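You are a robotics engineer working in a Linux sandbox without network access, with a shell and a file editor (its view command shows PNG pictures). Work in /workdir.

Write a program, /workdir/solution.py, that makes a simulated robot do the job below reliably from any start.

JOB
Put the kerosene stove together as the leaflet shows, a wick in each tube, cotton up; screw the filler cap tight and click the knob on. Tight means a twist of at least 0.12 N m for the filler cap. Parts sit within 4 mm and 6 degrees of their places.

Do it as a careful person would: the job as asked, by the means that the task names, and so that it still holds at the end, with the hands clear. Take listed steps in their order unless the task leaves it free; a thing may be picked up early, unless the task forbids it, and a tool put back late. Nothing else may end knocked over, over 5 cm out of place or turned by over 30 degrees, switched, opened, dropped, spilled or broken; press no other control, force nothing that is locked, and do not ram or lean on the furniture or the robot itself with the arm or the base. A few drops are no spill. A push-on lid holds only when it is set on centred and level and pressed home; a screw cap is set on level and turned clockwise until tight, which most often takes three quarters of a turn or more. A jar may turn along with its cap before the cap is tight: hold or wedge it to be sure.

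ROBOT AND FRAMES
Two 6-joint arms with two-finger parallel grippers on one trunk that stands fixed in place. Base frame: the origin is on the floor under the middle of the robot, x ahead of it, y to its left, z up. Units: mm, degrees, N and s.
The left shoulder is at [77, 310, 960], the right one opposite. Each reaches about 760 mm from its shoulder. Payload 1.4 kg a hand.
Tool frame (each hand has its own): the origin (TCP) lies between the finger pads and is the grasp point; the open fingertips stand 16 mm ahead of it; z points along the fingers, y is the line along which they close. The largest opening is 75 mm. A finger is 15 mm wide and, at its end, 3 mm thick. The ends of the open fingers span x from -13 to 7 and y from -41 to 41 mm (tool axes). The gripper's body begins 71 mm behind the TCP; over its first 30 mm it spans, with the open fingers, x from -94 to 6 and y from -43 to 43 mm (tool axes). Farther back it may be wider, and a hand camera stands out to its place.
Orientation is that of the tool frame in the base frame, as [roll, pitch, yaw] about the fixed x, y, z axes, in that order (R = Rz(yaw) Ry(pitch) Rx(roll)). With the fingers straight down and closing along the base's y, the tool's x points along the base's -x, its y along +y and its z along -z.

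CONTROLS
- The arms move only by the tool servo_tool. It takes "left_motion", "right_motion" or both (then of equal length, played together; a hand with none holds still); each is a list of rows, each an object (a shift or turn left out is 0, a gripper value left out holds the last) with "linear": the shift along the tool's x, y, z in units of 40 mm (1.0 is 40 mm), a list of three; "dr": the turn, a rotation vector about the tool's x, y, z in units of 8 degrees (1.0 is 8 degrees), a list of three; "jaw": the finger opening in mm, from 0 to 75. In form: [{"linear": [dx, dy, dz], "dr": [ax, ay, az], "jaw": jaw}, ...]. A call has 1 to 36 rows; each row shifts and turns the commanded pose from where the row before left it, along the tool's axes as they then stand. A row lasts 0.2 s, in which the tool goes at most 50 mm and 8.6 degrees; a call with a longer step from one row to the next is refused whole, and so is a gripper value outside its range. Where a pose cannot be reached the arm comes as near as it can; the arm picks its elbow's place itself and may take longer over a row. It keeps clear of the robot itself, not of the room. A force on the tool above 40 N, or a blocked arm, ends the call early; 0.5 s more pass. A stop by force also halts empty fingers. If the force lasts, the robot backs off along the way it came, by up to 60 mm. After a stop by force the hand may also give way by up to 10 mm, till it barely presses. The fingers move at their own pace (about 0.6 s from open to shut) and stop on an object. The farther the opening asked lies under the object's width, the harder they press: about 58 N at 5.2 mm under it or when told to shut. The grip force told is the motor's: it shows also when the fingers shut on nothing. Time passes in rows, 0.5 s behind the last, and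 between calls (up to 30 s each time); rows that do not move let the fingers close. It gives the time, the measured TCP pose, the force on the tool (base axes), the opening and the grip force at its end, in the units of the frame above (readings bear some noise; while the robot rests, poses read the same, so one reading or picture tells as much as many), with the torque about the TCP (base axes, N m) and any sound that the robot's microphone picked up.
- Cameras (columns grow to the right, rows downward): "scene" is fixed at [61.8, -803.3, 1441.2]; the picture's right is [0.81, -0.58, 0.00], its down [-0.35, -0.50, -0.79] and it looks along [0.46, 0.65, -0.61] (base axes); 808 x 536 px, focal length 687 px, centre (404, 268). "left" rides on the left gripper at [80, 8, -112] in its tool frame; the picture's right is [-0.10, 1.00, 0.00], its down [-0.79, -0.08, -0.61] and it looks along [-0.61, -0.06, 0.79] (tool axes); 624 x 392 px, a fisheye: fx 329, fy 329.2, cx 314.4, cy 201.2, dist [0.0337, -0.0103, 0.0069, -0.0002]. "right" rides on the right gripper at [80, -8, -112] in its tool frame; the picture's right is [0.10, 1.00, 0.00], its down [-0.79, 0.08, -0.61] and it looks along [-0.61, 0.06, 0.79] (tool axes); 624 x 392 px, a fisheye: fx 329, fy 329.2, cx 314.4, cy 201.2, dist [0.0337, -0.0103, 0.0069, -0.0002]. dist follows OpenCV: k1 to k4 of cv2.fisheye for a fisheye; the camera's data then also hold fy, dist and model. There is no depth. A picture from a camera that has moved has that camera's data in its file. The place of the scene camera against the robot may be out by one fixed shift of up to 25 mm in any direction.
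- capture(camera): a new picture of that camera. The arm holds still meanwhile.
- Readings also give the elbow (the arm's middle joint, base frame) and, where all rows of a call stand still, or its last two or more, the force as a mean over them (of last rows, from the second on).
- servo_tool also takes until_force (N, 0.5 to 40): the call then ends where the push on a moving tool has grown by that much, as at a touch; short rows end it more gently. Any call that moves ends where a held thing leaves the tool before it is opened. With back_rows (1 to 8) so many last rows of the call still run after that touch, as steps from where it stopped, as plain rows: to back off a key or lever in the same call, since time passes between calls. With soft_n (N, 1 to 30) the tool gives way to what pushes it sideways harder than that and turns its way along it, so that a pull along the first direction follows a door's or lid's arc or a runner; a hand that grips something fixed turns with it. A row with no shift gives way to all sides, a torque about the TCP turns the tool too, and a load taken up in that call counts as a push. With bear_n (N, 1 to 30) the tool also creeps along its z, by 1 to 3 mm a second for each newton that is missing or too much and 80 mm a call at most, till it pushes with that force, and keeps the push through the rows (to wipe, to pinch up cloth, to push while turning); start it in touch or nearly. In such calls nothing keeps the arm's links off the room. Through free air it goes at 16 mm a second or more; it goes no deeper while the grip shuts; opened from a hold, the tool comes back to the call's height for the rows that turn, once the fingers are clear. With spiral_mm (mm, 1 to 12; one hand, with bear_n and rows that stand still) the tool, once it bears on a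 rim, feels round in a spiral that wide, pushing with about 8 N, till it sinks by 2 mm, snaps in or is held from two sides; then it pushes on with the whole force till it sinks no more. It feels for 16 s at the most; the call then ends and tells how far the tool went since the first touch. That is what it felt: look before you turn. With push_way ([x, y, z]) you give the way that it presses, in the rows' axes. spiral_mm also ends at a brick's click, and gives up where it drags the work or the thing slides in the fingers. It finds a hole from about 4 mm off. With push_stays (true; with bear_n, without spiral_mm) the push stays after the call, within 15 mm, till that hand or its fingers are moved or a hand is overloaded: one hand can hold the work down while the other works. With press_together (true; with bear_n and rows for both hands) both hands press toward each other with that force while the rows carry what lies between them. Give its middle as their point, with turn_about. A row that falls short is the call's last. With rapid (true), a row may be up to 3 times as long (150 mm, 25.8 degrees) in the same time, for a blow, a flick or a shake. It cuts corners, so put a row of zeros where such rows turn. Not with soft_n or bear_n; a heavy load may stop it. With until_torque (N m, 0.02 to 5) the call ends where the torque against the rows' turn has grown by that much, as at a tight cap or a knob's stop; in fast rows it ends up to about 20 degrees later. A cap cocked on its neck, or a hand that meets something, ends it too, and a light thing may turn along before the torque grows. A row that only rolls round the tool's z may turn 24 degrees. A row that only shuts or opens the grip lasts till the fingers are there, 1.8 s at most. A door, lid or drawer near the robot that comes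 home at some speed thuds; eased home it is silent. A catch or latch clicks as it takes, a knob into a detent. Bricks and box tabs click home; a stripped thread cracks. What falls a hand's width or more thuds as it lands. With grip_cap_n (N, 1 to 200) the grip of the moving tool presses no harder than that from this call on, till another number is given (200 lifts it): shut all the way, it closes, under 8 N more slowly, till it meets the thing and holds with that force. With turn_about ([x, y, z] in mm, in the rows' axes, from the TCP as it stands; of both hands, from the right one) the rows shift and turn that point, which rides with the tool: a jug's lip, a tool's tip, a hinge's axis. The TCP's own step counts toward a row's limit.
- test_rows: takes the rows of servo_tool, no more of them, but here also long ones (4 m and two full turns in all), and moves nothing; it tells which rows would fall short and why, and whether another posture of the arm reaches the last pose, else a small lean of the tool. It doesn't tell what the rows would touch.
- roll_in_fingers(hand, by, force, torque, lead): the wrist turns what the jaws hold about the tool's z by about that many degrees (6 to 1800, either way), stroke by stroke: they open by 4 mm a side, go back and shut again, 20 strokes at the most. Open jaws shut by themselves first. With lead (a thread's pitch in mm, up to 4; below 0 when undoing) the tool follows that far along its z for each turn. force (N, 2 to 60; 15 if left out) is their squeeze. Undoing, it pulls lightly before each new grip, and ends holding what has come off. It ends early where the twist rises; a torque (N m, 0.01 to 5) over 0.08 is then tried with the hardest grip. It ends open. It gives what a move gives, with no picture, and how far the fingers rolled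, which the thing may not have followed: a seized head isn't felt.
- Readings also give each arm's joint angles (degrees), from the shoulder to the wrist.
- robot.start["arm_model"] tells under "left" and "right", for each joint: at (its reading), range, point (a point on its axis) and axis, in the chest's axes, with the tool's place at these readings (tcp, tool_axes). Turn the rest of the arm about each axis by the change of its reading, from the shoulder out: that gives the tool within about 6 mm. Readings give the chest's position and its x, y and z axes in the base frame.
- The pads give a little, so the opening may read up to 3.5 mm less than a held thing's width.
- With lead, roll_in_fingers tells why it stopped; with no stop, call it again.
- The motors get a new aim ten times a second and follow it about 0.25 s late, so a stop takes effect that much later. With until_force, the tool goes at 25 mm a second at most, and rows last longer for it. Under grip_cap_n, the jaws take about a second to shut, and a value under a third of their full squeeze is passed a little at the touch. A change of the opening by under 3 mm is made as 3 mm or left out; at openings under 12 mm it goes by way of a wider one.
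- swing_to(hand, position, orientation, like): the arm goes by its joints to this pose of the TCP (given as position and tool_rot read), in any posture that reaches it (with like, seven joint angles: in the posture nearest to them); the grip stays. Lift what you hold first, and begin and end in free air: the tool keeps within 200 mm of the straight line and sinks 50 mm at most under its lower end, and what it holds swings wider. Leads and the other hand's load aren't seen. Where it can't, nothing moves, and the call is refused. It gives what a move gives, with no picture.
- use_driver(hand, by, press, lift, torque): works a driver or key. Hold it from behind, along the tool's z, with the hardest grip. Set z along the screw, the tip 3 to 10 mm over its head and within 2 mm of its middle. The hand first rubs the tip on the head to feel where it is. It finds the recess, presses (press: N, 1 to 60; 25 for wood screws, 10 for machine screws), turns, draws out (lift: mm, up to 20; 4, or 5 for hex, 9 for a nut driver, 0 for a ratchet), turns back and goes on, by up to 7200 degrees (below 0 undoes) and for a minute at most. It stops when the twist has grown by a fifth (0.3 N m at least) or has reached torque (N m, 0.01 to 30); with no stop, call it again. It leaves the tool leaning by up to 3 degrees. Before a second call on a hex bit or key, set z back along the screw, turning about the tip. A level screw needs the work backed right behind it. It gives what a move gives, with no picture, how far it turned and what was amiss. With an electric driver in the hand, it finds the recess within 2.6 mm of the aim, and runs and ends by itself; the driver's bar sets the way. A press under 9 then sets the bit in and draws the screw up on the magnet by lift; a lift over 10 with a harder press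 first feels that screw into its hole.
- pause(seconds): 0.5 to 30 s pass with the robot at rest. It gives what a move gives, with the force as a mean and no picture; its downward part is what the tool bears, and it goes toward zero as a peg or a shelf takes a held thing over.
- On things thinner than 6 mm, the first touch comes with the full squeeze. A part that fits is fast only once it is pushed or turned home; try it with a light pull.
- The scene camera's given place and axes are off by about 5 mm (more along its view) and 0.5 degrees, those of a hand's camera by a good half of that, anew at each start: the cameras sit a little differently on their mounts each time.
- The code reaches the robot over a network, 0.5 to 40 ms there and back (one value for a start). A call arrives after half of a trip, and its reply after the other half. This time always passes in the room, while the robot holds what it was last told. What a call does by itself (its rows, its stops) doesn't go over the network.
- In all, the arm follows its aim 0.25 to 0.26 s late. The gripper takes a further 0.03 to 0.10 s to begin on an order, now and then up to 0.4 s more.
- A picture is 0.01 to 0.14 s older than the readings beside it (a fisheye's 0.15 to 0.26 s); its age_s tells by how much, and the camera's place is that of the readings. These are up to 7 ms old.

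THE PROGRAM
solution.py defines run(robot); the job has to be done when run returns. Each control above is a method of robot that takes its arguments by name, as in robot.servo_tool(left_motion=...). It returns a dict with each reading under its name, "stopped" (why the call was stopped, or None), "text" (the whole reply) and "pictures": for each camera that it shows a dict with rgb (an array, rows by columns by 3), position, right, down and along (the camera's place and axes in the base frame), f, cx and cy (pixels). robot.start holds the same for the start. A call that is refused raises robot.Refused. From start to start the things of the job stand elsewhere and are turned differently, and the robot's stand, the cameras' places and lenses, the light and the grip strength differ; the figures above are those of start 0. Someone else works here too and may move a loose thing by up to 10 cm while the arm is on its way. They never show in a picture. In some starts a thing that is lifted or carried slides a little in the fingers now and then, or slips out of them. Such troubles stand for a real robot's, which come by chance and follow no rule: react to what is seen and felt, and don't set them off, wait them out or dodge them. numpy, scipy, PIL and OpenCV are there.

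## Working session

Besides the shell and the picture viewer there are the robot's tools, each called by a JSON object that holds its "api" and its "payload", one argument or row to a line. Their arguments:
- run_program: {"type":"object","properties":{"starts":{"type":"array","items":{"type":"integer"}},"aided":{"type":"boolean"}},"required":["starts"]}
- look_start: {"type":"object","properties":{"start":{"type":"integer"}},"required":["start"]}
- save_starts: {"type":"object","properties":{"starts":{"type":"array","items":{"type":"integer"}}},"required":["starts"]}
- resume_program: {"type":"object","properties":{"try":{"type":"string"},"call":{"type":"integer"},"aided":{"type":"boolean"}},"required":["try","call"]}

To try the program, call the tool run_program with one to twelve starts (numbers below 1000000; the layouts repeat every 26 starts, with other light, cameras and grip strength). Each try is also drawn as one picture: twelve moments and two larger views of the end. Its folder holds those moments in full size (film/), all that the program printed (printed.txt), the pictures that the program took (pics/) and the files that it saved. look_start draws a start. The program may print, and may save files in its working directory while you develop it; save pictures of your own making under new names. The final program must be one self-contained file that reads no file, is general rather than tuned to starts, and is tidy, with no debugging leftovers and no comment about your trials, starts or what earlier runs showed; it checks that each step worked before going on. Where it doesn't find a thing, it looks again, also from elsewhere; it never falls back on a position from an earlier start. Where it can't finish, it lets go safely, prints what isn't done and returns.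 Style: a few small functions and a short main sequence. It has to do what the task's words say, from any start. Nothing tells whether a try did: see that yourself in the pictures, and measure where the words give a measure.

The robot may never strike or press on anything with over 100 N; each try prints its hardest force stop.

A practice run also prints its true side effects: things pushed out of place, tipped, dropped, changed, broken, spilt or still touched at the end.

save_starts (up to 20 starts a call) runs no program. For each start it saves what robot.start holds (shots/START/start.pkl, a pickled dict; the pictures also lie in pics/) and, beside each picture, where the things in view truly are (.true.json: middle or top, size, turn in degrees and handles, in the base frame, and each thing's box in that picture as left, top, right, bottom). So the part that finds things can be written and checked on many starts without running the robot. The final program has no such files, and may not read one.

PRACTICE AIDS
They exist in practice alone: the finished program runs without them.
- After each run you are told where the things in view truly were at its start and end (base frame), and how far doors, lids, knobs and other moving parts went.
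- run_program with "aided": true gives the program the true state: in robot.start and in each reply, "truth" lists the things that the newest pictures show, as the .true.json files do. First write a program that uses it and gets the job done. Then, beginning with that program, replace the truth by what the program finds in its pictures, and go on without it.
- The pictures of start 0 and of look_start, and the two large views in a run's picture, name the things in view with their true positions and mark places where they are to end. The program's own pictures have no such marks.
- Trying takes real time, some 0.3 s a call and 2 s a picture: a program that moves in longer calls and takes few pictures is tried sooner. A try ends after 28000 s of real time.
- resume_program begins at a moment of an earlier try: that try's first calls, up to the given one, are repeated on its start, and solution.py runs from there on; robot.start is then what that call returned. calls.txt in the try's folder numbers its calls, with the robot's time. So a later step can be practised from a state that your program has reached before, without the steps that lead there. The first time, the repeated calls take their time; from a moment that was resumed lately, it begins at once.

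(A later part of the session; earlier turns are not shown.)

```bash
cd /workdir && wc -l src/*.py && cat src/a_math.py src/b_shapes.py
```

```text
   88 src/a_math.py
  176 src/b_shapes.py
  129 src/c_see.py
  113 src/d_world.py
  244 src/e_arm.py
   57 src/e_parts.py
  165 src/f_find.py
   88 src/g_plan.py
  142 src/h_move.py
   97 src/i_main.py
 1299 total
"""Assembles the kerosene stove: knob, filler cap, wicks, sleeves, spreader, shield, pan support.

Lengths are in mm and angles in degrees. The world frame lies on the work board under the stove.
"""
from itertools import product

import cv2
import numpy as np
from numpy.linalg import inv, norm
from scipy.sparse.csgraph import dijkstra
from scipy.spatial import ConvexHull
from scipy.spatial.transform import Rotation

X, Y, Z = np.eye(3)
RAD = np.pi / 180
BUNCH = 16


class Trouble(Exception):
    """A step did not go as it should."""


# ---------------------------------------------------------------- geometry

def frame(shift=(0, 0, 0), turn=(0, 0, 0)):
    """Rigid transforms from shifts and rotation vectors, which broadcast."""
    shift, turn = np.broadcast_arrays(np.asarray(shift, float), np.asarray(turn, float))
    m = np.tile(np.eye(4), shift.shape[:-1] + (1, 1))
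    m[..., :3, :3] = Rotation.from_rotvec(turn.reshape(-1, 3) * RAD).as_matrix().reshape(m[..., :3, :3].shape)
    m[..., :3, 3] = shift
    return m


def spin(axis, angle):
    return frame(turn=np.multiply.outer(angle, axis))


def twist(v):
    return frame(v[..., :3], v[..., 3:])


def untwist(m):
    return np.r_[m[:3, 3], Rotation.from_matrix(m[:3, :3]).as_rotvec(degrees=True)]


def adjoint(m):
    """Carries a twist from frame m to the frame that m is given in."""
    r = m[:3, :3]
    return np.block([[r, np.cross(m[:3, 3], r.T).T * RAD], [0 * r, r]])


def apply(m, points):
    return points @ np.swapaxes(m[..., :3, :3], -1, -2) + m[..., None, :3, 3]


def unit(v):
    return v / (norm(v, axis=-1, keepdims=True) + 1e-12)


def polar(radius, angle):
    return radius * np.cos(angle * RAD), radius * np.sin(angle * RAD)


def grid(*axes):
    return np.stack(np.meshgrid(*axes, indexing='ij'), -1).reshape(-1, len(axes)).astype(float)


def bunches(points):
    """Points in bunches of near neighbours, each led by its most central one."""
    if len(points) <= BUNCH:
        return np.resize(points[norm(points - points.mean(0), axis=1).argsort()], (1, BUNCH, 3))
    points, half = points[points[:, np.ptp(points, axis=0).argmax()].argsort()], -len(points) // (2 * BUNCH) * -BUNCH
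    return np.r_[bunches(points[:half]), bunches(points[half:])]


def pointing(place, yaw, pitch):
    """Tool pose: fingers down, leant away from the camera's side by pitch, then turned by yaw."""
    return frame(place) @ spin(Z, yaw) @ spin(Y, 180 - np.asarray(pitch, float))


def raised(pose, height):
    return frame(np.multiply.outer(height, Z)) @ pose


def tilt_of(pose):
    return np.arccos(np.clip(pose[..., 2, 2], -1, 1)) / RAD


# ---------------------------------------------------------------- shapes

# Mean and spread of (green - red, yellow - blue, brightness), in log units.
PAINTS = {
    'air': ((-.06, .17, 5.0), (.15, .2, .5)),
    'board': ((-.03, .15, 5.35), (.04, .07, .22)),
    'side': ((-.13, .31, 4.8), (.05, .08, .25)),
    'wood': ((-.26, .45, 4.9), (.1, .13, .28)),
    'cup': ((-.21, .5, 4.6), (.06, .13, .34)),
    'hand': ((-.05, .13, 4.1), (.05, .08, .5)),
    'green': ((.32, .19, 4.4), (.14, .09, .3)),
    'leaf': ((.33, .17, 4.7), (.15, .09, .3)),
    'moss': ((.5, .14, 4.15), (.12, .09, .25)),
    'brass': ((-.26, 1.2, 4.5), (.12, .32, .45)),
    'gilt': ((-.2, 1.1, 4.75), (.13, .4, .45)),
    'bore': ((-.4, 1.55, 3.7), (.1, .45, .4)),
    'red': ((-.95, .62, 4.7), (.28, .2, .32)),
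    'hole': ((-1.35, .85, 3.7), (.45, .3, .5)),
    'black': ((-.06, .17, 4.1), (.05, .09, .35)),
    'steel': ((-.06, .21, 4.75), (.06, .09, .33)),
    'dotted': ((-.08, .24, 4.7), (.06, .1, .33)),
    'inside': ((-.06, .2, 4.35), (.05, .07, .3)),
    'rim': ((-.02, .1, 5.15), (.05, .09, .4)),
    'disc': ((0, .06, 5.2), (.04, .06, .3)),
    'tin': ((-.14, .37, 4.65), (.05, .09, .22)),
    'cotton': ((-.06, .2, 5.15), (.05, .1, .25)),
}
PAINT = {name: k for k, name in enumerate(PAINTS)}
HUE, HUE_SPREAD = np.array(list(PAINTS.values())).transpose(1, 0, 2)
BACKGROUND = [PAINT[name] for name in ('air', 'board', 'side', 'wood')]


def beads(lengths, gap):
    """Evenly spaced fractions along pieces of these lengths, and the piece that each lies on."""
    n = np.round(lengths / gap).astype(int)
    piece = np.repeat(np.arange(len(n)), n)
    return piece, (np.arange(n.sum()) - (np.cumsum(n) - n)[piece] + .5) / n[piece]


class Shape:
    """A body of lathes (x, y, [(radius, z, paint), ...]) and convex blocks (corners, paint)."""

    def __init__(self, lathes=(), blocks=()):
        self.bands = np.reshape([(x, y, a[0], a[1], b[0], b[1] + 1e-3 * (a[1] == b[1]), PAINT[a[2]])
                                 for x, y, line in lathes for a, b in zip(line, line[1:])], (-1, 7))
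        self.rings = np.reshape([(x, y, *v[:2]) for x, y, line in lathes for v in line], (-1, 4))
        self.tubes = [(x, y, *np.sort([v[:2] for v in line], 0)[[0, -1]].T) for x, y, line in lathes]
        self.blocks, edges = [], []
        for corners, paint in blocks:
            hull = ConvexHull(corners)
            faces = hull.equations
            self.blocks.append((np.unique(faces.round(5), axis=0), PAINT[paint]))
            edges += [hull.points[np.delete(hull.simplices[i], k)] for (i, k), j in np.ndenumerate(hull.neighbors)
                      if j > i and faces[i, :3] @ faces[j, :3] < .99]
        self.edges = np.reshape(edges, (-1, 2, 3))
        points = self.outline(1e4 * X, 4)[0]
        self.middle = (points.min(0) + points.max(0)) / 2
        self.radius = norm(points - self.middle, axis=1).max() + 2

    def outline(self, eye, gap):
        """Points and tangents on the edges, and on the silhouettes as seen from the eye."""
        x, y, r0, z0, r1, z1, _ = self.bands.T
        cos = (r0 + (eye[2] - z0) * (r1 - r0) / (z1 - z0)) / np.hypot(eye[0] - x, eye[1] - y)
        lines = [self.edges]
        for side in (1, -1):
            a = np.arctan2(eye[1] - y, eye[0] - x) + side * np.arccos(np.clip(cos, -1, 1))
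            ends = [np.c_[x + r * np.cos(a), y + r * np.sin(a), z] for r, z in ((r0, z0), (r1, z1))]
            lines.append(np.stack(ends, 1)[abs(cos) < 1])
        lines = np.concatenate(lines)
        span = lines[:, 1] - lines[:, 0]
        i, t = beads(norm(span, axis=1), gap)
        j, a = beads(2 * np.pi * self.rings[:, 2], gap)
        (x, y, r, z), (c, s) = self.rings[j].T, polar(1, 360 * a)
        return (np.r_[lines[i, 0] + t[:, None] * span[i], np.c_[x + r * c, y + r * s, z]],
                np.r_[unit(span[i]), np.c_[-s, c, 0 * a]])

    def cast(self, eye, rays):
        """Distance along each ray from the eye to the body, and the paint that it meets."""
        x, y, r0, z0, r1, z1, paints = self.bands.T[..., None]
        dx, dy, dz = rays.T
        slope = (r1 - r0) / (z1 - z0)
        x, y, r = eye[0] - x, eye[1] - y, r0 + slope * (eye[2] - z0)
        a, b = dx * dx + dy * dy - (slope * dz) ** 2, x * dx + y * dy - r * slope * dz
        disc = b * b - a * (x * x + y * y - r * r)
        hits, paints = [], [*paints[:, 0]] * 2
        for side in (1, -1):
            t = (side * np.sqrt(abs(disc)) - b) / a
            z = eye[2] + t * dz
            hits += [*np.where((disc > 0) & (t > 0) & ((z - z0) * (z - z1) <= 0), t, np.inf)]
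        for faces, paint in self.blocks:
            along = faces[:, :3] @ rays.T + 1e-12
            t = -(faces[:, :3] @ eye + faces[:, 3])[:, None] / along
            enter, leave = np.where(along < 0, t, -np.inf).max(0), np.where(along > 0, t, np.inf).min(0)
            hits.append(np.where((enter < leave) & (enter > 0), enter, np.inf))
            paints.append(paint)
        return np.min(hits, 0), np.array(paints, int)[np.argmin(hits, 0)]

    def distance(self, points):
        """How far points lie outside the body, on the safe side."""
        gaps = [(faces[:, :3] @ points.T + faces[:, 3:]).max(0) for faces, _ in self.blocks]
        for x, y, (r0, r1), (z0, z1) in self.tubes:
            r, z = np.hypot(points[:, 0] - x, points[:, 1] - y), points[:, 2]
            dr, dz = np.maximum(r - r1, r0 - r if r0 else -r1), np.maximum(z0 - z, z - z1)
            gaps.append(np.where((dr > 0) & (dz > 0), np.hypot(dr, dz), np.maximum(dr, dz)))
        return np.min(gaps, 0)

    def skin(self, gap):
        """Points all over the surface."""
        eyes = 1e4 * np.c_[(*polar(1, np.arange(0, 180, 15)), np.zeros(12))]
        points = [self.outline(eye, gap)[0] for eye in eyes]
        for faces, _ in self.blocks:
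            own = points[0][(points[0] @ faces[:, :3].T + faces[:, 3]).max(1) < .1]
            cloud = grid(*[np.arange(a, b + 1, gap) for a, b in zip(own.min(0), own.max(0))])
            points.append(cloud[abs((cloud @ faces[:, :3].T + faces[:, 3]).max(1) + gap / 2) <= gap / 2 + .1])
        points = np.concatenate(points)
        return points[np.unique((points / gap * 1.5).round(), axis=0, return_index=True)[1]]


def pipe(x, y, outer, inner, z0, z1, paint, lip=None, bore=None):
    return x, y, [(outer, z0, paint), (outer, z1, lip or paint), (inner, z1, bore or paint),
                  (inner, z0, lip or paint), (outer, z0, paint)]


def finger(side):
    cuts = [grid((back, 6.4), (side * inner, side * outer), (z,)) for z, back, inner, outer in
            ((15.9, -6, 0, 2.8), (-10.6, -27.7, .5, 7.5), (-49.6, -65, 3.8, 23.7), (-66, -90, 3.8, 23.7))]
    return Shape(blocks=[(np.r_[a, b], 'hand') for a, b in zip(cuts, cuts[1:])])


TABLE_TOP, PAN_FLOOR, NECK_SHOULDER, TUBE_TOP, POST_SHOULDER = -12, 75.5, 84.2, 103.2, 195.2
TUBES = [polar(40, 22.5 + 45 * k) for k in range(8)]
POSTS = [polar(90, 120 * k) for k in range(3)]
CUPS = [(-160, 69 + 38 * k) for k in range(8)]
NECK, PIN = polar(94.1, 162), polar(122.3, 207)

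STOVE = Shape(
    [(0, 0, [(110, 0, 'green'), (115, 5, 'green'), (115, 45.7, 'green'), (105.8, 56.4, 'green'), (0, 62, '')]),
     (0, 0, [(0, 69.6, 'steel'), (74.8, 69.6, 'steel'), (74.8, PAN_FLOOR, 'steel'), (0, PAN_FLOOR, '')]),
     pipe(0, 0, 74.8, 72.3, PAN_FLOOR, 83, 'steel', 'rim'),
     (*NECK, [(11.5, 56, 'steel'), (11.5, 84.2, 'steel'), (9.85, 84.2, 'brass'), (9.85, 94.4, 'brass'),
              (7.6, 94.4, 'inside'), (0, 94.4, '')]),
     (*PIN, [(3.3, 66, 'steel'), (3.3, 79, 'steel'), (0, 79, '')])]
    + [pipe(*at, 7.9, 5.85, PAN_FLOOR, TUBE_TOP, 'brass', bore='bore') for at in TUBES]
    + [(*at, [(6.1, 56, 'green'), (6.1, POST_SHOULDER, 'green'), (3.5, POST_SHOULDER, 'steel'),
              (3.5, 203, 'steel'), (1.5, 207, 'steel'), (0, 207, '')]) for at in POSTS],
    [(apply(spin(Z, 207), grid((50, 130.6), (-5, 5), (63, 66))), 'steel')])
BOARD = Shape([pipe(*at, 9.7, 6.5, 0, 14, 'cup') for at in CUPS],
              [(grid((-215, 125), (-420, 420), (-.02, 0)), 'board'),
               (grid((-215, 125), (-420, 420), (TABLE_TOP, -.02)), 'side')])
TABLE = Shape(blocks=[(grid((-245, 400), (-900, 900), (-60, TABLE_TOP)), 'wood')])
LEAFLET = Shape(blocks=[(grid((160, 400), (-100, 520), (TABLE_TOP, 260)), 'air')])
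STAND = Shape([(60, y, [(65, 856, 'hand'), (65, 1100, 'hand'), (0, 1100, '')]) for y in (300, -300)],
              [(grid((-95, 162), (-425, 425), (700, 856)), 'hand')])
FINGERS = {side: finger(side) for side in (1, -1)}
HAND = Shape([(-44, 0, [(0, -205, 'hand'), (32, -205, 'hand'), (32, -100, '')])],
             [(grid((-94, 10), (-46, 46), (-102, -65)), 'hand'), (grid((-98, -70), (-18, 18), (-138, -102)), 'hand'),
              (grid((-15, 80), (-12, 12), (-133, -114)), 'hand')])
CAMERA = Shape(blocks=[(grid((-15, 15), (-15, 15), (-28, 2)), 'hand')])
FOREARM = Shape([(0, 0, [(0, -30, 'hand'), (42, -30, 'hand'), (42, 290, 'hand'), (0, 290, '')])])

WICK = Shape([(0, 0, [(0, 0, 'tin'), (3.5, 0, 'tin'), (5, 2, 'tin'), (5, 28, 'cotton'), (4.6, 29, 'cotton'),
                      (4.6, 51.5, 'cotton'), (0, 52, '')])])
KNOB = Shape([(0, 0, [(0, 14, 'hole'), (4.3, 14, 'hole'), (4.3, 0, 'red'), (10.7, 0, 'red'), (10.8, 16, 'red'),
                      (11.3, 22, 'red'), (8.5, 28, 'red'), (0, 28, '')])])
CAP = Shape([(0, 0, [(0, 14, 'bore'), (11, 14, 'bore'), (11, 0, 'brass'), (15.1, 0, 'brass'), (15.1, 15, 'brass'),
                     (13.6, 18, 'gilt'), (0, 18, '')])])
INNER = Shape([pipe(0, 0, 29.7, 27.8, 0, 88, 'dotted', 'rim', 'inside')])
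OUTER = Shape([pipe(0, 0, 52, 50.2, 0, 96, 'dotted', 'rim', 'inside')])
SHIELD = Shape([pipe(0, 0, 69.1, 67.1, 0, 112, 'green', 'leaf', 'moss')])
SPREADER = Shape([(0, 0, [(0, 0, 'inside'), (26.5, 0, 'inside'), (26.5, 8, 'inside'), (33, 8, 'disc'),
                          (33, 10, 'disc'), (7, 13.5, '')]),
                  (0, 0, [(7, 13.5, 'steel'), (7, 25.5, 'steel'), (5.5, 28, 'disc'), (0, 28, '')])])
SUPPORT = Shape([pipe(0, 0, 103, 98.5, 0, 11, 'black')] + [pipe(*at, 8.4, 4.5, 0, 11.5, 'black') for at in POSTS],
                [(apply(spin(Z, a), grid((38.6, 102), (-1.7, 1.7), (4, 25))), 'black') for a in range(30, 360, 60)])
```

```bash
cd /workdir && cat src/d_world.py src/e_arm.py
```

```text
# ---------------------------------------------------------------- what is known of the room

class Thing:
    """A rigid body, posed in the frame of whatever carries it. While it is not found, its pose is None."""

    def __init__(self, world, shape, pose=None, carrier=None, spreads=np.zeros(6)):
        self.world, self.shape, self.pose, self.carrier = world, shape, pose, carrier
        self.slot = world.reserve(spreads)
        world.things.append(self)

    def place(self, change=None):
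        """Its pose in the world, were the world's state changed so."""
        pose = self.pose if change is None else self.pose @ twist(change[self.slot])
        return self.carrier.place(change) @ pose if self.carrier else pose

    def gain(self):
        """How it moves in the world as the state changes."""
        rows = self.carrier.gain() if self.carrier else np.zeros((6, len(self.world.state)))
        rows[:, self.slot] += adjoint(self.place())
        return rows

    def middle(self):
        return apply(self.place(), self.shape.middle)[0]

    def put(self, pose, spreads=0, carrier=None):
        """Forgets what was known of the thing and sets it down anew."""
        self.pose, self.carrier = pose, carrier
        self.world.cov[self.slot], self.world.cov[:, self.slot] = 0, 0
        if pose is not None:
            self.loosen(spreads)

    def loosen(self, spreads):
        """Allows for a shift and turn in the carrier's axes, about the pads that hold it or its middle."""
        pivot = PAD * Z if isinstance(self.carrier, Arm) else apply(self.pose, self.shape.middle)[0]
        root = adjoint(inv(self.pose) @ frame(pivot)) * spreads
        self.world.cov[self.slot, self.slot] += root @ root.T


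class World:
    """A Kalman filter over the poses of all things, the robot's stand and the errors of its arms."""

    def __init__(self):
        self.state, self.cov = np.zeros(0), np.zeros((0, 0))
        self.things, self.arms, self.clicked, self.rng = [], [], False, np.random.default_rng(0)
        self.stand, self.stove = Thing(self, STAND), Thing(self, STOVE)
        self.board, self.table, self.leaflet = (Thing(self, shape, frame()) for shape in (BOARD, TABLE, LEAFLET))

    def reserve(self, spreads):
        n, k = len(self.state), len(spreads)
        self.state, self.cov = np.pad(self.state, (0, k)), np.pad(self.cov, (0, k))
        self.cov[n:, n:] = np.diag(np.square(spreads))
        return slice(n, n + k)

    def found(self, skip=()):
        return [thing for thing in self.things if thing.pose is not None and thing not in skip]

    def view(self, camera, change=None):
        """Poses in the camera's frame, were the state changed so."""
        to_camera = inv(camera.place(change))
        return {thing: to_camera @ thing.place(change) for thing in self.found((camera, self.leaflet))}

    def match(self, picture, things, search=True):
        """Fits the things' outlines to the picture. Gives the fitted contour; nothing is learnt yet."""
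        eye = picture.camera.gain()
        rows = np.concatenate([adjoint(inv(thing.place())) @ (thing.gain() - eye) for thing in things])
        sizes, ways = np.linalg.eigh(rows @ self.cov @ rows.T)
        gain = self.cov @ rows.T @ (ways[:, sizes > 1e-6] / np.sqrt(sizes[sizes > 1e-6]))
        moves, x = (rows @ gain).reshape(len(things), 6, -1), np.zeros(gain.shape[1])
        for reach in (None, 7, 4, 2)[not search:]:
            contour = Contour(picture, self.view(picture.camera, gain @ x), things, 3 if reach else 4)
            shift = moves[contour.owner].transpose(0, 2, 1) @ contour.shift
            if reach:
                x, cov = contour.refine(shift, x, reach)
            else:
                x = contour.search(shift, x, self.rng)
        contour.change, contour.learnt = gain @ x, gain @ (np.eye(len(x)) - cov) @ gain.T
        contour.quality = contour.found.sum() / (np.where(contour.clear, 1, .7).sum() + 3)
        contour.surprise = norm(x)
        return contour

    def learn(self, contour):
        self.state, self.cov = self.state + contour.change, self.cov - contour.learnt
        for thing in self.found():
            thing.pose = thing.pose @ twist(self.state[thing.slot])
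            self.state[thing.slot] = 0

    def see(self, picture, things, jolt=None, least=.35):
        """Learns from the picture where the things are. The first may have been jolted by such spreads."""
        contour, cov = self.match(picture, things), self.cov.copy()
        if jolt is not None:
            things[0].loosen(jolt)
            jolted = self.match(picture, things)
            contour, self.cov = (jolted, self.cov) if jolted.quality > contour.quality + .05 else (contour, cov)
        if contour.quality > least:
            self.learn(contour)
        return contour.quality

    def clearance(self, points, radii=0, skip=(), easy=()):
        """The least gap, up to FAR, round each set of bunches of balls. Easy things may be passed closely."""
        gaps, radii = np.full(len(points), FAR), np.broadcast_to(radii, points.shape[1])
        reach = norm(points - points[:, :, :1], axis=3).max(2)
        for thing in self.found(skip):
            away = norm(points[:, :, 0] - thing.middle(), axis=2) - thing.shape.radius
            i, j = np.nonzero(away - reach - radii < gaps[:, None])
            scale, margin = (4, 2) if thing in easy else (1, 0)
            for count in (1, BUNCH):
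                own = apply(inv(thing.place()), points[i, j, :count].reshape(-1, 3))
                gap = thing.shape.distance(own).reshape(-1, count).min(1) - radii[j] - margin
                np.minimum.at(gaps, i, gap * scale)
                i, j = np.array([i, j])[:, (gap - reach[i, j]) * scale < gaps[i]]
        return gaps


# ---------------------------------------------------------------- arms

LINKS = ((0, 0, 0), (20, 0, 0), (0, 0, 264), (245, 0, 60), (74, 0, 0), (0, 0, 0))
AXES = np.array([Z, Y, Y, Y, Z, X])
FLANGE = frame((166.4, 0, -44), 90 * Y)
LIMITS = np.array([(-140, -88, -66, -88, -88, -118), (140, 118, 85, 88, 88, 118)])
LEVERS = np.array([7, 7, 6, 4, 3, 2])  # mm that the hand moves for a degree of each joint
STIFFNESS = np.array([80, 80, 80, 10, 10, 10]) * 1000 * RAD  # N mm a degree
FRICTION = .28  # degrees by which a joint trails its command
SHAKE = FRICTION * np.array([2, -2, 1.7, -1.7, 1.4, -1.4, 1, -1, .6, -.6, 0])
PARKED, PEERING = (35, -15, 5, 82, 0, 0), (-20, -12, 2, 84, 0, 0)
WAVES = 30
PAD = 7  # the pads' middle lies this far ahead of the TCP
OPEN = 75
FAR = 50.
FINGER_SKIN = bunches(np.r_[FINGERS[1].skin(9), [p for p in FINGERS[1].skin(4) if p[2] > -8]])


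class Arm:
    """One arm with its gripper and camera. Its joints' errors are learnt from the pictures."""

    def __init__(self, robot, world, side):
        self.robot, self.world, self.side = robot, world, side
        model = robot.start['arm_model'][side]['point']
        self.root = frame(np.add(robot.start['chest position'], (*model[0][:2], model[1][2])))
        self.waves, self.phases = world.rng.normal(0, 1 / 55, (6, WAVES)), world.rng.uniform(0, 7, WAVES)
        self.slot = world.reserve(np.tile(np.r_[.15, 1.3, np.full(WAVES, .7 * np.sqrt(2 / WAVES))], 6))
        self.camera = Thing(world, CAMERA, None, self, (1.5, 1.5, 3, .2, .2, .2))
        self.fingers = [Thing(world, FINGERS[k], None, self) for k in (1, -1)]
        self.forearm = Thing(world, FOREARM, None, world.stand)
        self.body = [self.camera, *self.fingers, self.forearm, Thing(world, HAND, frame(), self)]
        self.read(robot.start)
        self.order, self.jaw, self.load, self.source, self.sag = self.reading, OPEN, None, None, 0
        data = robot.start['pictures'][side]
        mount = frame(data['position'])
        mount[:3, :3] = np.c_[data['right'], data['down'], data['along']]
        self.camera.pose = twist(untwist(inv(self.reading) @ mount))
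        self.skin = bunches(np.r_[HAND.skin(12), apply(self.camera.pose, CAMERA.skin(10))])
        world.arms.append(self)

    def other(self):
        return self.world.arms[self is self.world.arms[0]]

    def read(self, reply):
        turn = Rotation.from_euler('xyz', reply[self.side + '_tool_rot'], degrees=True)
        self.reading = frame(reply[self.side + '_position'], turn.as_rotvec(degrees=True))
        self.reply, self.width, self.joints = reply, reply[self.side + '_gripper_width'], self.solve(self.reading)
        self.fingers[0].pose, self.fingers[1].pose = frame(np.outer((.5, -.5), self.width * Y))
        self.forearm.pose = self.chain(self.joints)[2] @ spin(Y, np.arctan2(245, 60) / RAD)

    def chain(self, joints):
        """Frames of the six joints and of the tool, in the robot's frame."""
        frames = [self.root]
        for link, axis, angle in zip(LINKS, AXES, np.moveaxis(joints, -1, 0)):
            frames.append(frames[-1] @ frame(link, np.multiply.outer(angle, axis)))
        return np.array(np.broadcast_arrays(*frames[1:], frames[-1] @ FLANGE))

    def solve(self, pose):
        """Joint angles for poses in the robot's frame; out of reach, the elbow comes out straight."""
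        wrist = inv(self.root) @ pose @ inv(FLANGE)
        x, y, z = np.moveaxis(wrist[..., :3, 3], -1, 0)
        swing = np.arctan2(y, x) / RAD
        m = spin(Z, -swing) @ wrist
        dip = np.arctan2(-m[..., 2, 0], m[..., 0, 0])
        out, up = np.hypot(x, y) - 74 * np.cos(dip) - 20, z + 74 * np.sin(dip)
        upper, fore = 264, np.hypot(245, 60)
        bend = np.arccos(np.clip((out ** 2 + up ** 2 - upper ** 2 - fore ** 2) / (2 * upper * fore), -1, 1))
        lift = np.arctan2(out, up) - np.arctan2(fore * np.sin(bend), upper + fore * np.cos(bend))
        elbow = bend - np.arctan2(245, 60)
        return np.stack([swing * RAD, lift, elbow, dip - lift - elbow, np.arcsin(np.clip(m[..., 1, 0], -1, 1)),
                         np.arctan2(-m[..., 1, 2], m[..., 1, 1])], -1) / RAD

    def error_terms(self, joints):
        """Each joint's error is a passing part, a fixed one and smooth waves over the posture."""
        waves = np.cos(joints @ self.waves + self.phases)
        return np.concatenate([np.ones(waves.shape[:-1] + (2,)), waves], -1)

    def error(self, joints, change=None):
        weights = self.world.state[self.slot] + (0 if change is None else change[self.slot])
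        return self.error_terms(joints) @ weights.reshape(6, -1).T

    def frames(self, joints, change=None):
        """Where the joints and the tool truly are in the world at these readings."""
        return self.world.stand.place(change) @ self.chain(joints + self.error(joints, change))

    def place(self, change=None):
        return self.frames(self.joints, change)[-1]

    def gain(self):
        rows = self.world.stand.gain()
        moves = np.array([adjoint(f)[:, 3:] @ axis for f, axis in zip(self.frames(self.joints), AXES)])
        rows[:, self.slot] = np.kron(moves.T, self.error_terms(self.joints))
        return rows

    def joints_for(self, pose):
        """The joint readings at which the tool truly has these poses in the world."""
        true = self.solve(inv(self.world.stand.pose) @ pose)
        return true - self.error(true - self.error(true))

    def slack(self, joints):
        return np.minimum(joints - LIMITS[0], LIMITS[1] - joints).min(-1)

    def clearance(self, joints, jaw, load=None, skip=(), easy=()):
        """The least gap around the arm, its hand and the bunched points of a load, at each posture."""
        frames = self.frames(joints)
        finger_ = FINGER_SKIN + jaw / 2 * Y
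        hand = np.concatenate([self.skin, finger_, finger_ * (1, -1, 1)] + ([] if load is None else [load]))
        links = [frames[k, :, :3, 3] * (1 - t) + frames[k + 1, :, :3, 3] * t
                 for k, count in ((2, BUNCH - 5), (3, 4)) for t in np.linspace(0, 1, count)]
        points = [apply(frames[-1], hand.reshape(-1, 3)), np.stack(links, 1), apply(frames[4], 65 * Z[None])]
        points, radii = np.concatenate(points, 1).reshape(-1, len(hand) + 1, BUNCH, 3), np.r_[[0] * len(hand), 42]
        return self.world.clearance(points, radii, [*self.body, self.load, *skip], easy)

    def bend(self, joints, push=0):
        """How far the command must lead the soft joints to bear the load and to press straight down."""
        frames = self.chain(joints)
        axes, origins = np.einsum('j...ik,jk->...ji', frames[:-1, ..., :3, :3], AXES), frames[:-1, ..., :3, 3]
        forces = [(PAD * Z, -push)]
        if self.load:
            forces.append((apply(self.load.pose, self.load.shape.middle)[0], self.load.weight))
        return sum((np.cross(apply(frames[-1], at[None]) - np.moveaxis(origins, 0, -2), Z) * axes).sum(-1)
                   * np.asarray(force)[..., None] for at, force in forces) / STIFFNESS

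    def send(self, joints, rest=2, **options):
        """Commands postures, one a row."""
        poses = [self.order, *self.chain(np.reshape(joints, (-1, 6)))[-1]]
        steps = [untwist(inv(a) @ b) for a, b in zip(poses, poses[1:])]
        steps = [row for step in steps for row in split(step)] + [np.zeros(6)] * rest
        rows = [{'linear': (s[:3] / 40).tolist(), 'dr': (s[3:] / 8).tolist(), 'jaw': float(self.jaw)} for s in steps]
        for k in range(0, len(rows), 36):
            before = self.joints
            self.read(self.robot.servo_tool(**{self.side + '_motion': rows[k:k + 36]}, **options))
            self.drift(abs(self.joints - before))
            self.world.clicked |= any(sound in self.reply['text'] for sound in ('snap', 'click'))
            if self.reply['stopped'] or 'short by' in self.reply['text']:
                self.order, self.sag = self.reading, 0
                raise Trouble(f'the {self.side} arm was stopped: {self.reply["stopped"] or "out of reach"}')
        self.order = poses[-1]

    def drift(self, travel):
        """Lets the passing part of each joint's error fade and be renewed as the joints move."""
        world, k = self.world, np.arange(self.slot.start, self.slot.stop, WAVES + 2)
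        keep = np.exp(-.03 - travel / 3 - travel.sum() / 100)
        world.state[k] *= keep
        world.cov[k] *= keep[:, None]
        world.cov[:, k] *= keep
        world.cov[k, k] += .15 ** 2 * (1 - keep ** 2)

    def route(self, goal, margin=18):
        """A chain of postures to the goal that keeps clear of everything, by a lazy road map."""
        ends, rng = np.array([self.joints, goal]), self.world.rng
        load = self.load and bunches(apply(self.load.pose, self.load.shape.skin(8)))
        room = self.clearance(ends, self.jaw, load) - 1.5

        def free(joints):
            away = norm((joints[:, None] - ends) * LEVERS, axis=2)
            return self.clearance(joints, self.jaw, load) >= np.minimum(margin, (room + .05 * away).min(1))
        nodes, checked = ends, {}
        above = raised(self.chain(ends)[-1][:, None], np.arange(30, 280, 40)).reshape(-1, 4, 4)
        for spread in (0, 30, 60, 100, 140, 200, 100, 200):
            if spread:
                poses = self.chain(ends[0] + (ends[1] - ends[0]) * np.clip(rng.uniform(-.3, 1.3, (60, 1)), 0, 1))[-1]
                poses = (frame(rng.normal((-.4, 0, 1), .5, (60, 3)) * spread) @ poses
                         @ frame(turn=rng.normal(0, spread / 10, (60, 3))))
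                new, above = self.solve(np.r_[above, poses]), above[:0]
                nodes = np.r_[nodes, new[(self.slack(new) > 2) & free(new)]]
            cost = norm((nodes[:, None] - nodes) * LEVERS, axis=2) + 60
            for _ in range(60):
                for (i, j), passable in checked.items():
                    cost[i, j] = cost[j, i] = cost[i, j] * passable
                before, path = dijkstra(cost, indices=1, return_predecessors=True)[1], [0]
                while path[-1] > 1 or path[-1] == 0:
                    path.append(before[path[-1]])
                if path[-1] < 0:
                    break
                for i, j in zip(path, path[1:]):
                    if (i, j) not in checked:
                        checked[i, j] = free(np.linspace(nodes[i], nodes[j], int(cost[i, j] / 12))[1:-1]).all()
                if all(checked[leg] for leg in zip(path, path[1:])):
                    return nodes[path]
        raise Trouble(f'no clear way for the {self.side} arm')

    def travel(self, pose):
        """Goes to a pose round everything that is known, easing at each corner of the way."""
        corners, joints, self.sag = self.route(self.joints_for(pose)), [], 0
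        for a, b in zip(corners, corners[1:]):
            ends = self.chain(np.linspace(a, b, 9))[-1]
            steps = np.abs([untwist(inv(p) @ q) for p, q in zip(ends, ends[1:])])
            n = int(12 * max(norm(steps[:, :3], axis=1).max() / (22 if self.load else 38),
                             norm(steps[:, 3:], axis=1).max() / 7)) + 1
            t = np.arange(1, n + 1)[:, None] / n
            joints += [*a + (b - a) * t * t * (3 - 2 * t)]
        self.glide(np.array(joints))

    def glide(self, joints, push=0, **options):
        """Runs through postures, allowing for the joints' give and friction."""
        way = np.tanh(np.diff(joints, axis=0, prepend=[self.joints]) / .03)
        self.send(joints + self.bend(joints, push) + self.sag + FRICTION * way, **options)

    def slide(self, pose, speed=10, **options):
        """Goes straight to a nearby pose."""
        step = untwist(inv(self.place()) @ pose)
        n = int(max(norm(step[:3]) / speed, norm(step[3:]) / 5)) + 1
        self.glide(self.joints_for(self.place() @ twist(np.arange(1, n + 1)[:, None] / n * step)), **options)

    def settle(self, pose, within=.8):
        """Shakes the joints through their friction onto a pose that is already near."""
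        goal = self.joints_for(pose)
        for k in range(4):
            if norm((self.place() - pose)[:3, 3] * (1, 1, .3)) < within:
                break
            self.sag = np.clip(self.sag + .5 * (k > 0) * (goal - self.joints), -.6, .6)
            self.send(goal + self.bend(goal) + self.sag + np.outer(SHAKE, np.sign(goal - self.joints)))

    def grip(self, jaw, force=200):
        self.jaw = jaw
        self.send([], rest=6, grip_cap_n=force)

    def pose_at(self, posture):
        """The tool's pose for a posture of the left arm, which the right one mirrors."""
        return self.frames(np.multiply(posture, (np.sign(self.root[1, 3]), 1, 1, 1, 1, 1)))[-1]

    def park(self):
        if norm((self.place() - self.pose_at(PARKED))[:3, 3]) > 40:
            self.travel(self.pose_at(PARKED))

    def look(self):
        return Picture(self.robot.capture(camera=self.side)['pictures'][self.side], self.camera)

    def glance(self):
        """Takes a picture, and learns from it where the hand and the stove are."""
        world, picture = self.world, self.look()
        world.stove.loosen((.2, .2, 0, 0, 0, .1))
        world.see(picture, [world.stove, world.board], (8, 8, 0, 0, 0, 4))
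        return picture


def split(step):
    """A step as equal rows that are short enough for the servo."""
    n = int(max(norm(step[:3]) / 48, norm(step[3:]) / 8.3)) + 1
    ends = twist(np.arange(n + 1)[:, None] / n * step)
    return [untwist(inv(a) @ b) for a, b in zip(ends, ends[1:])]
```

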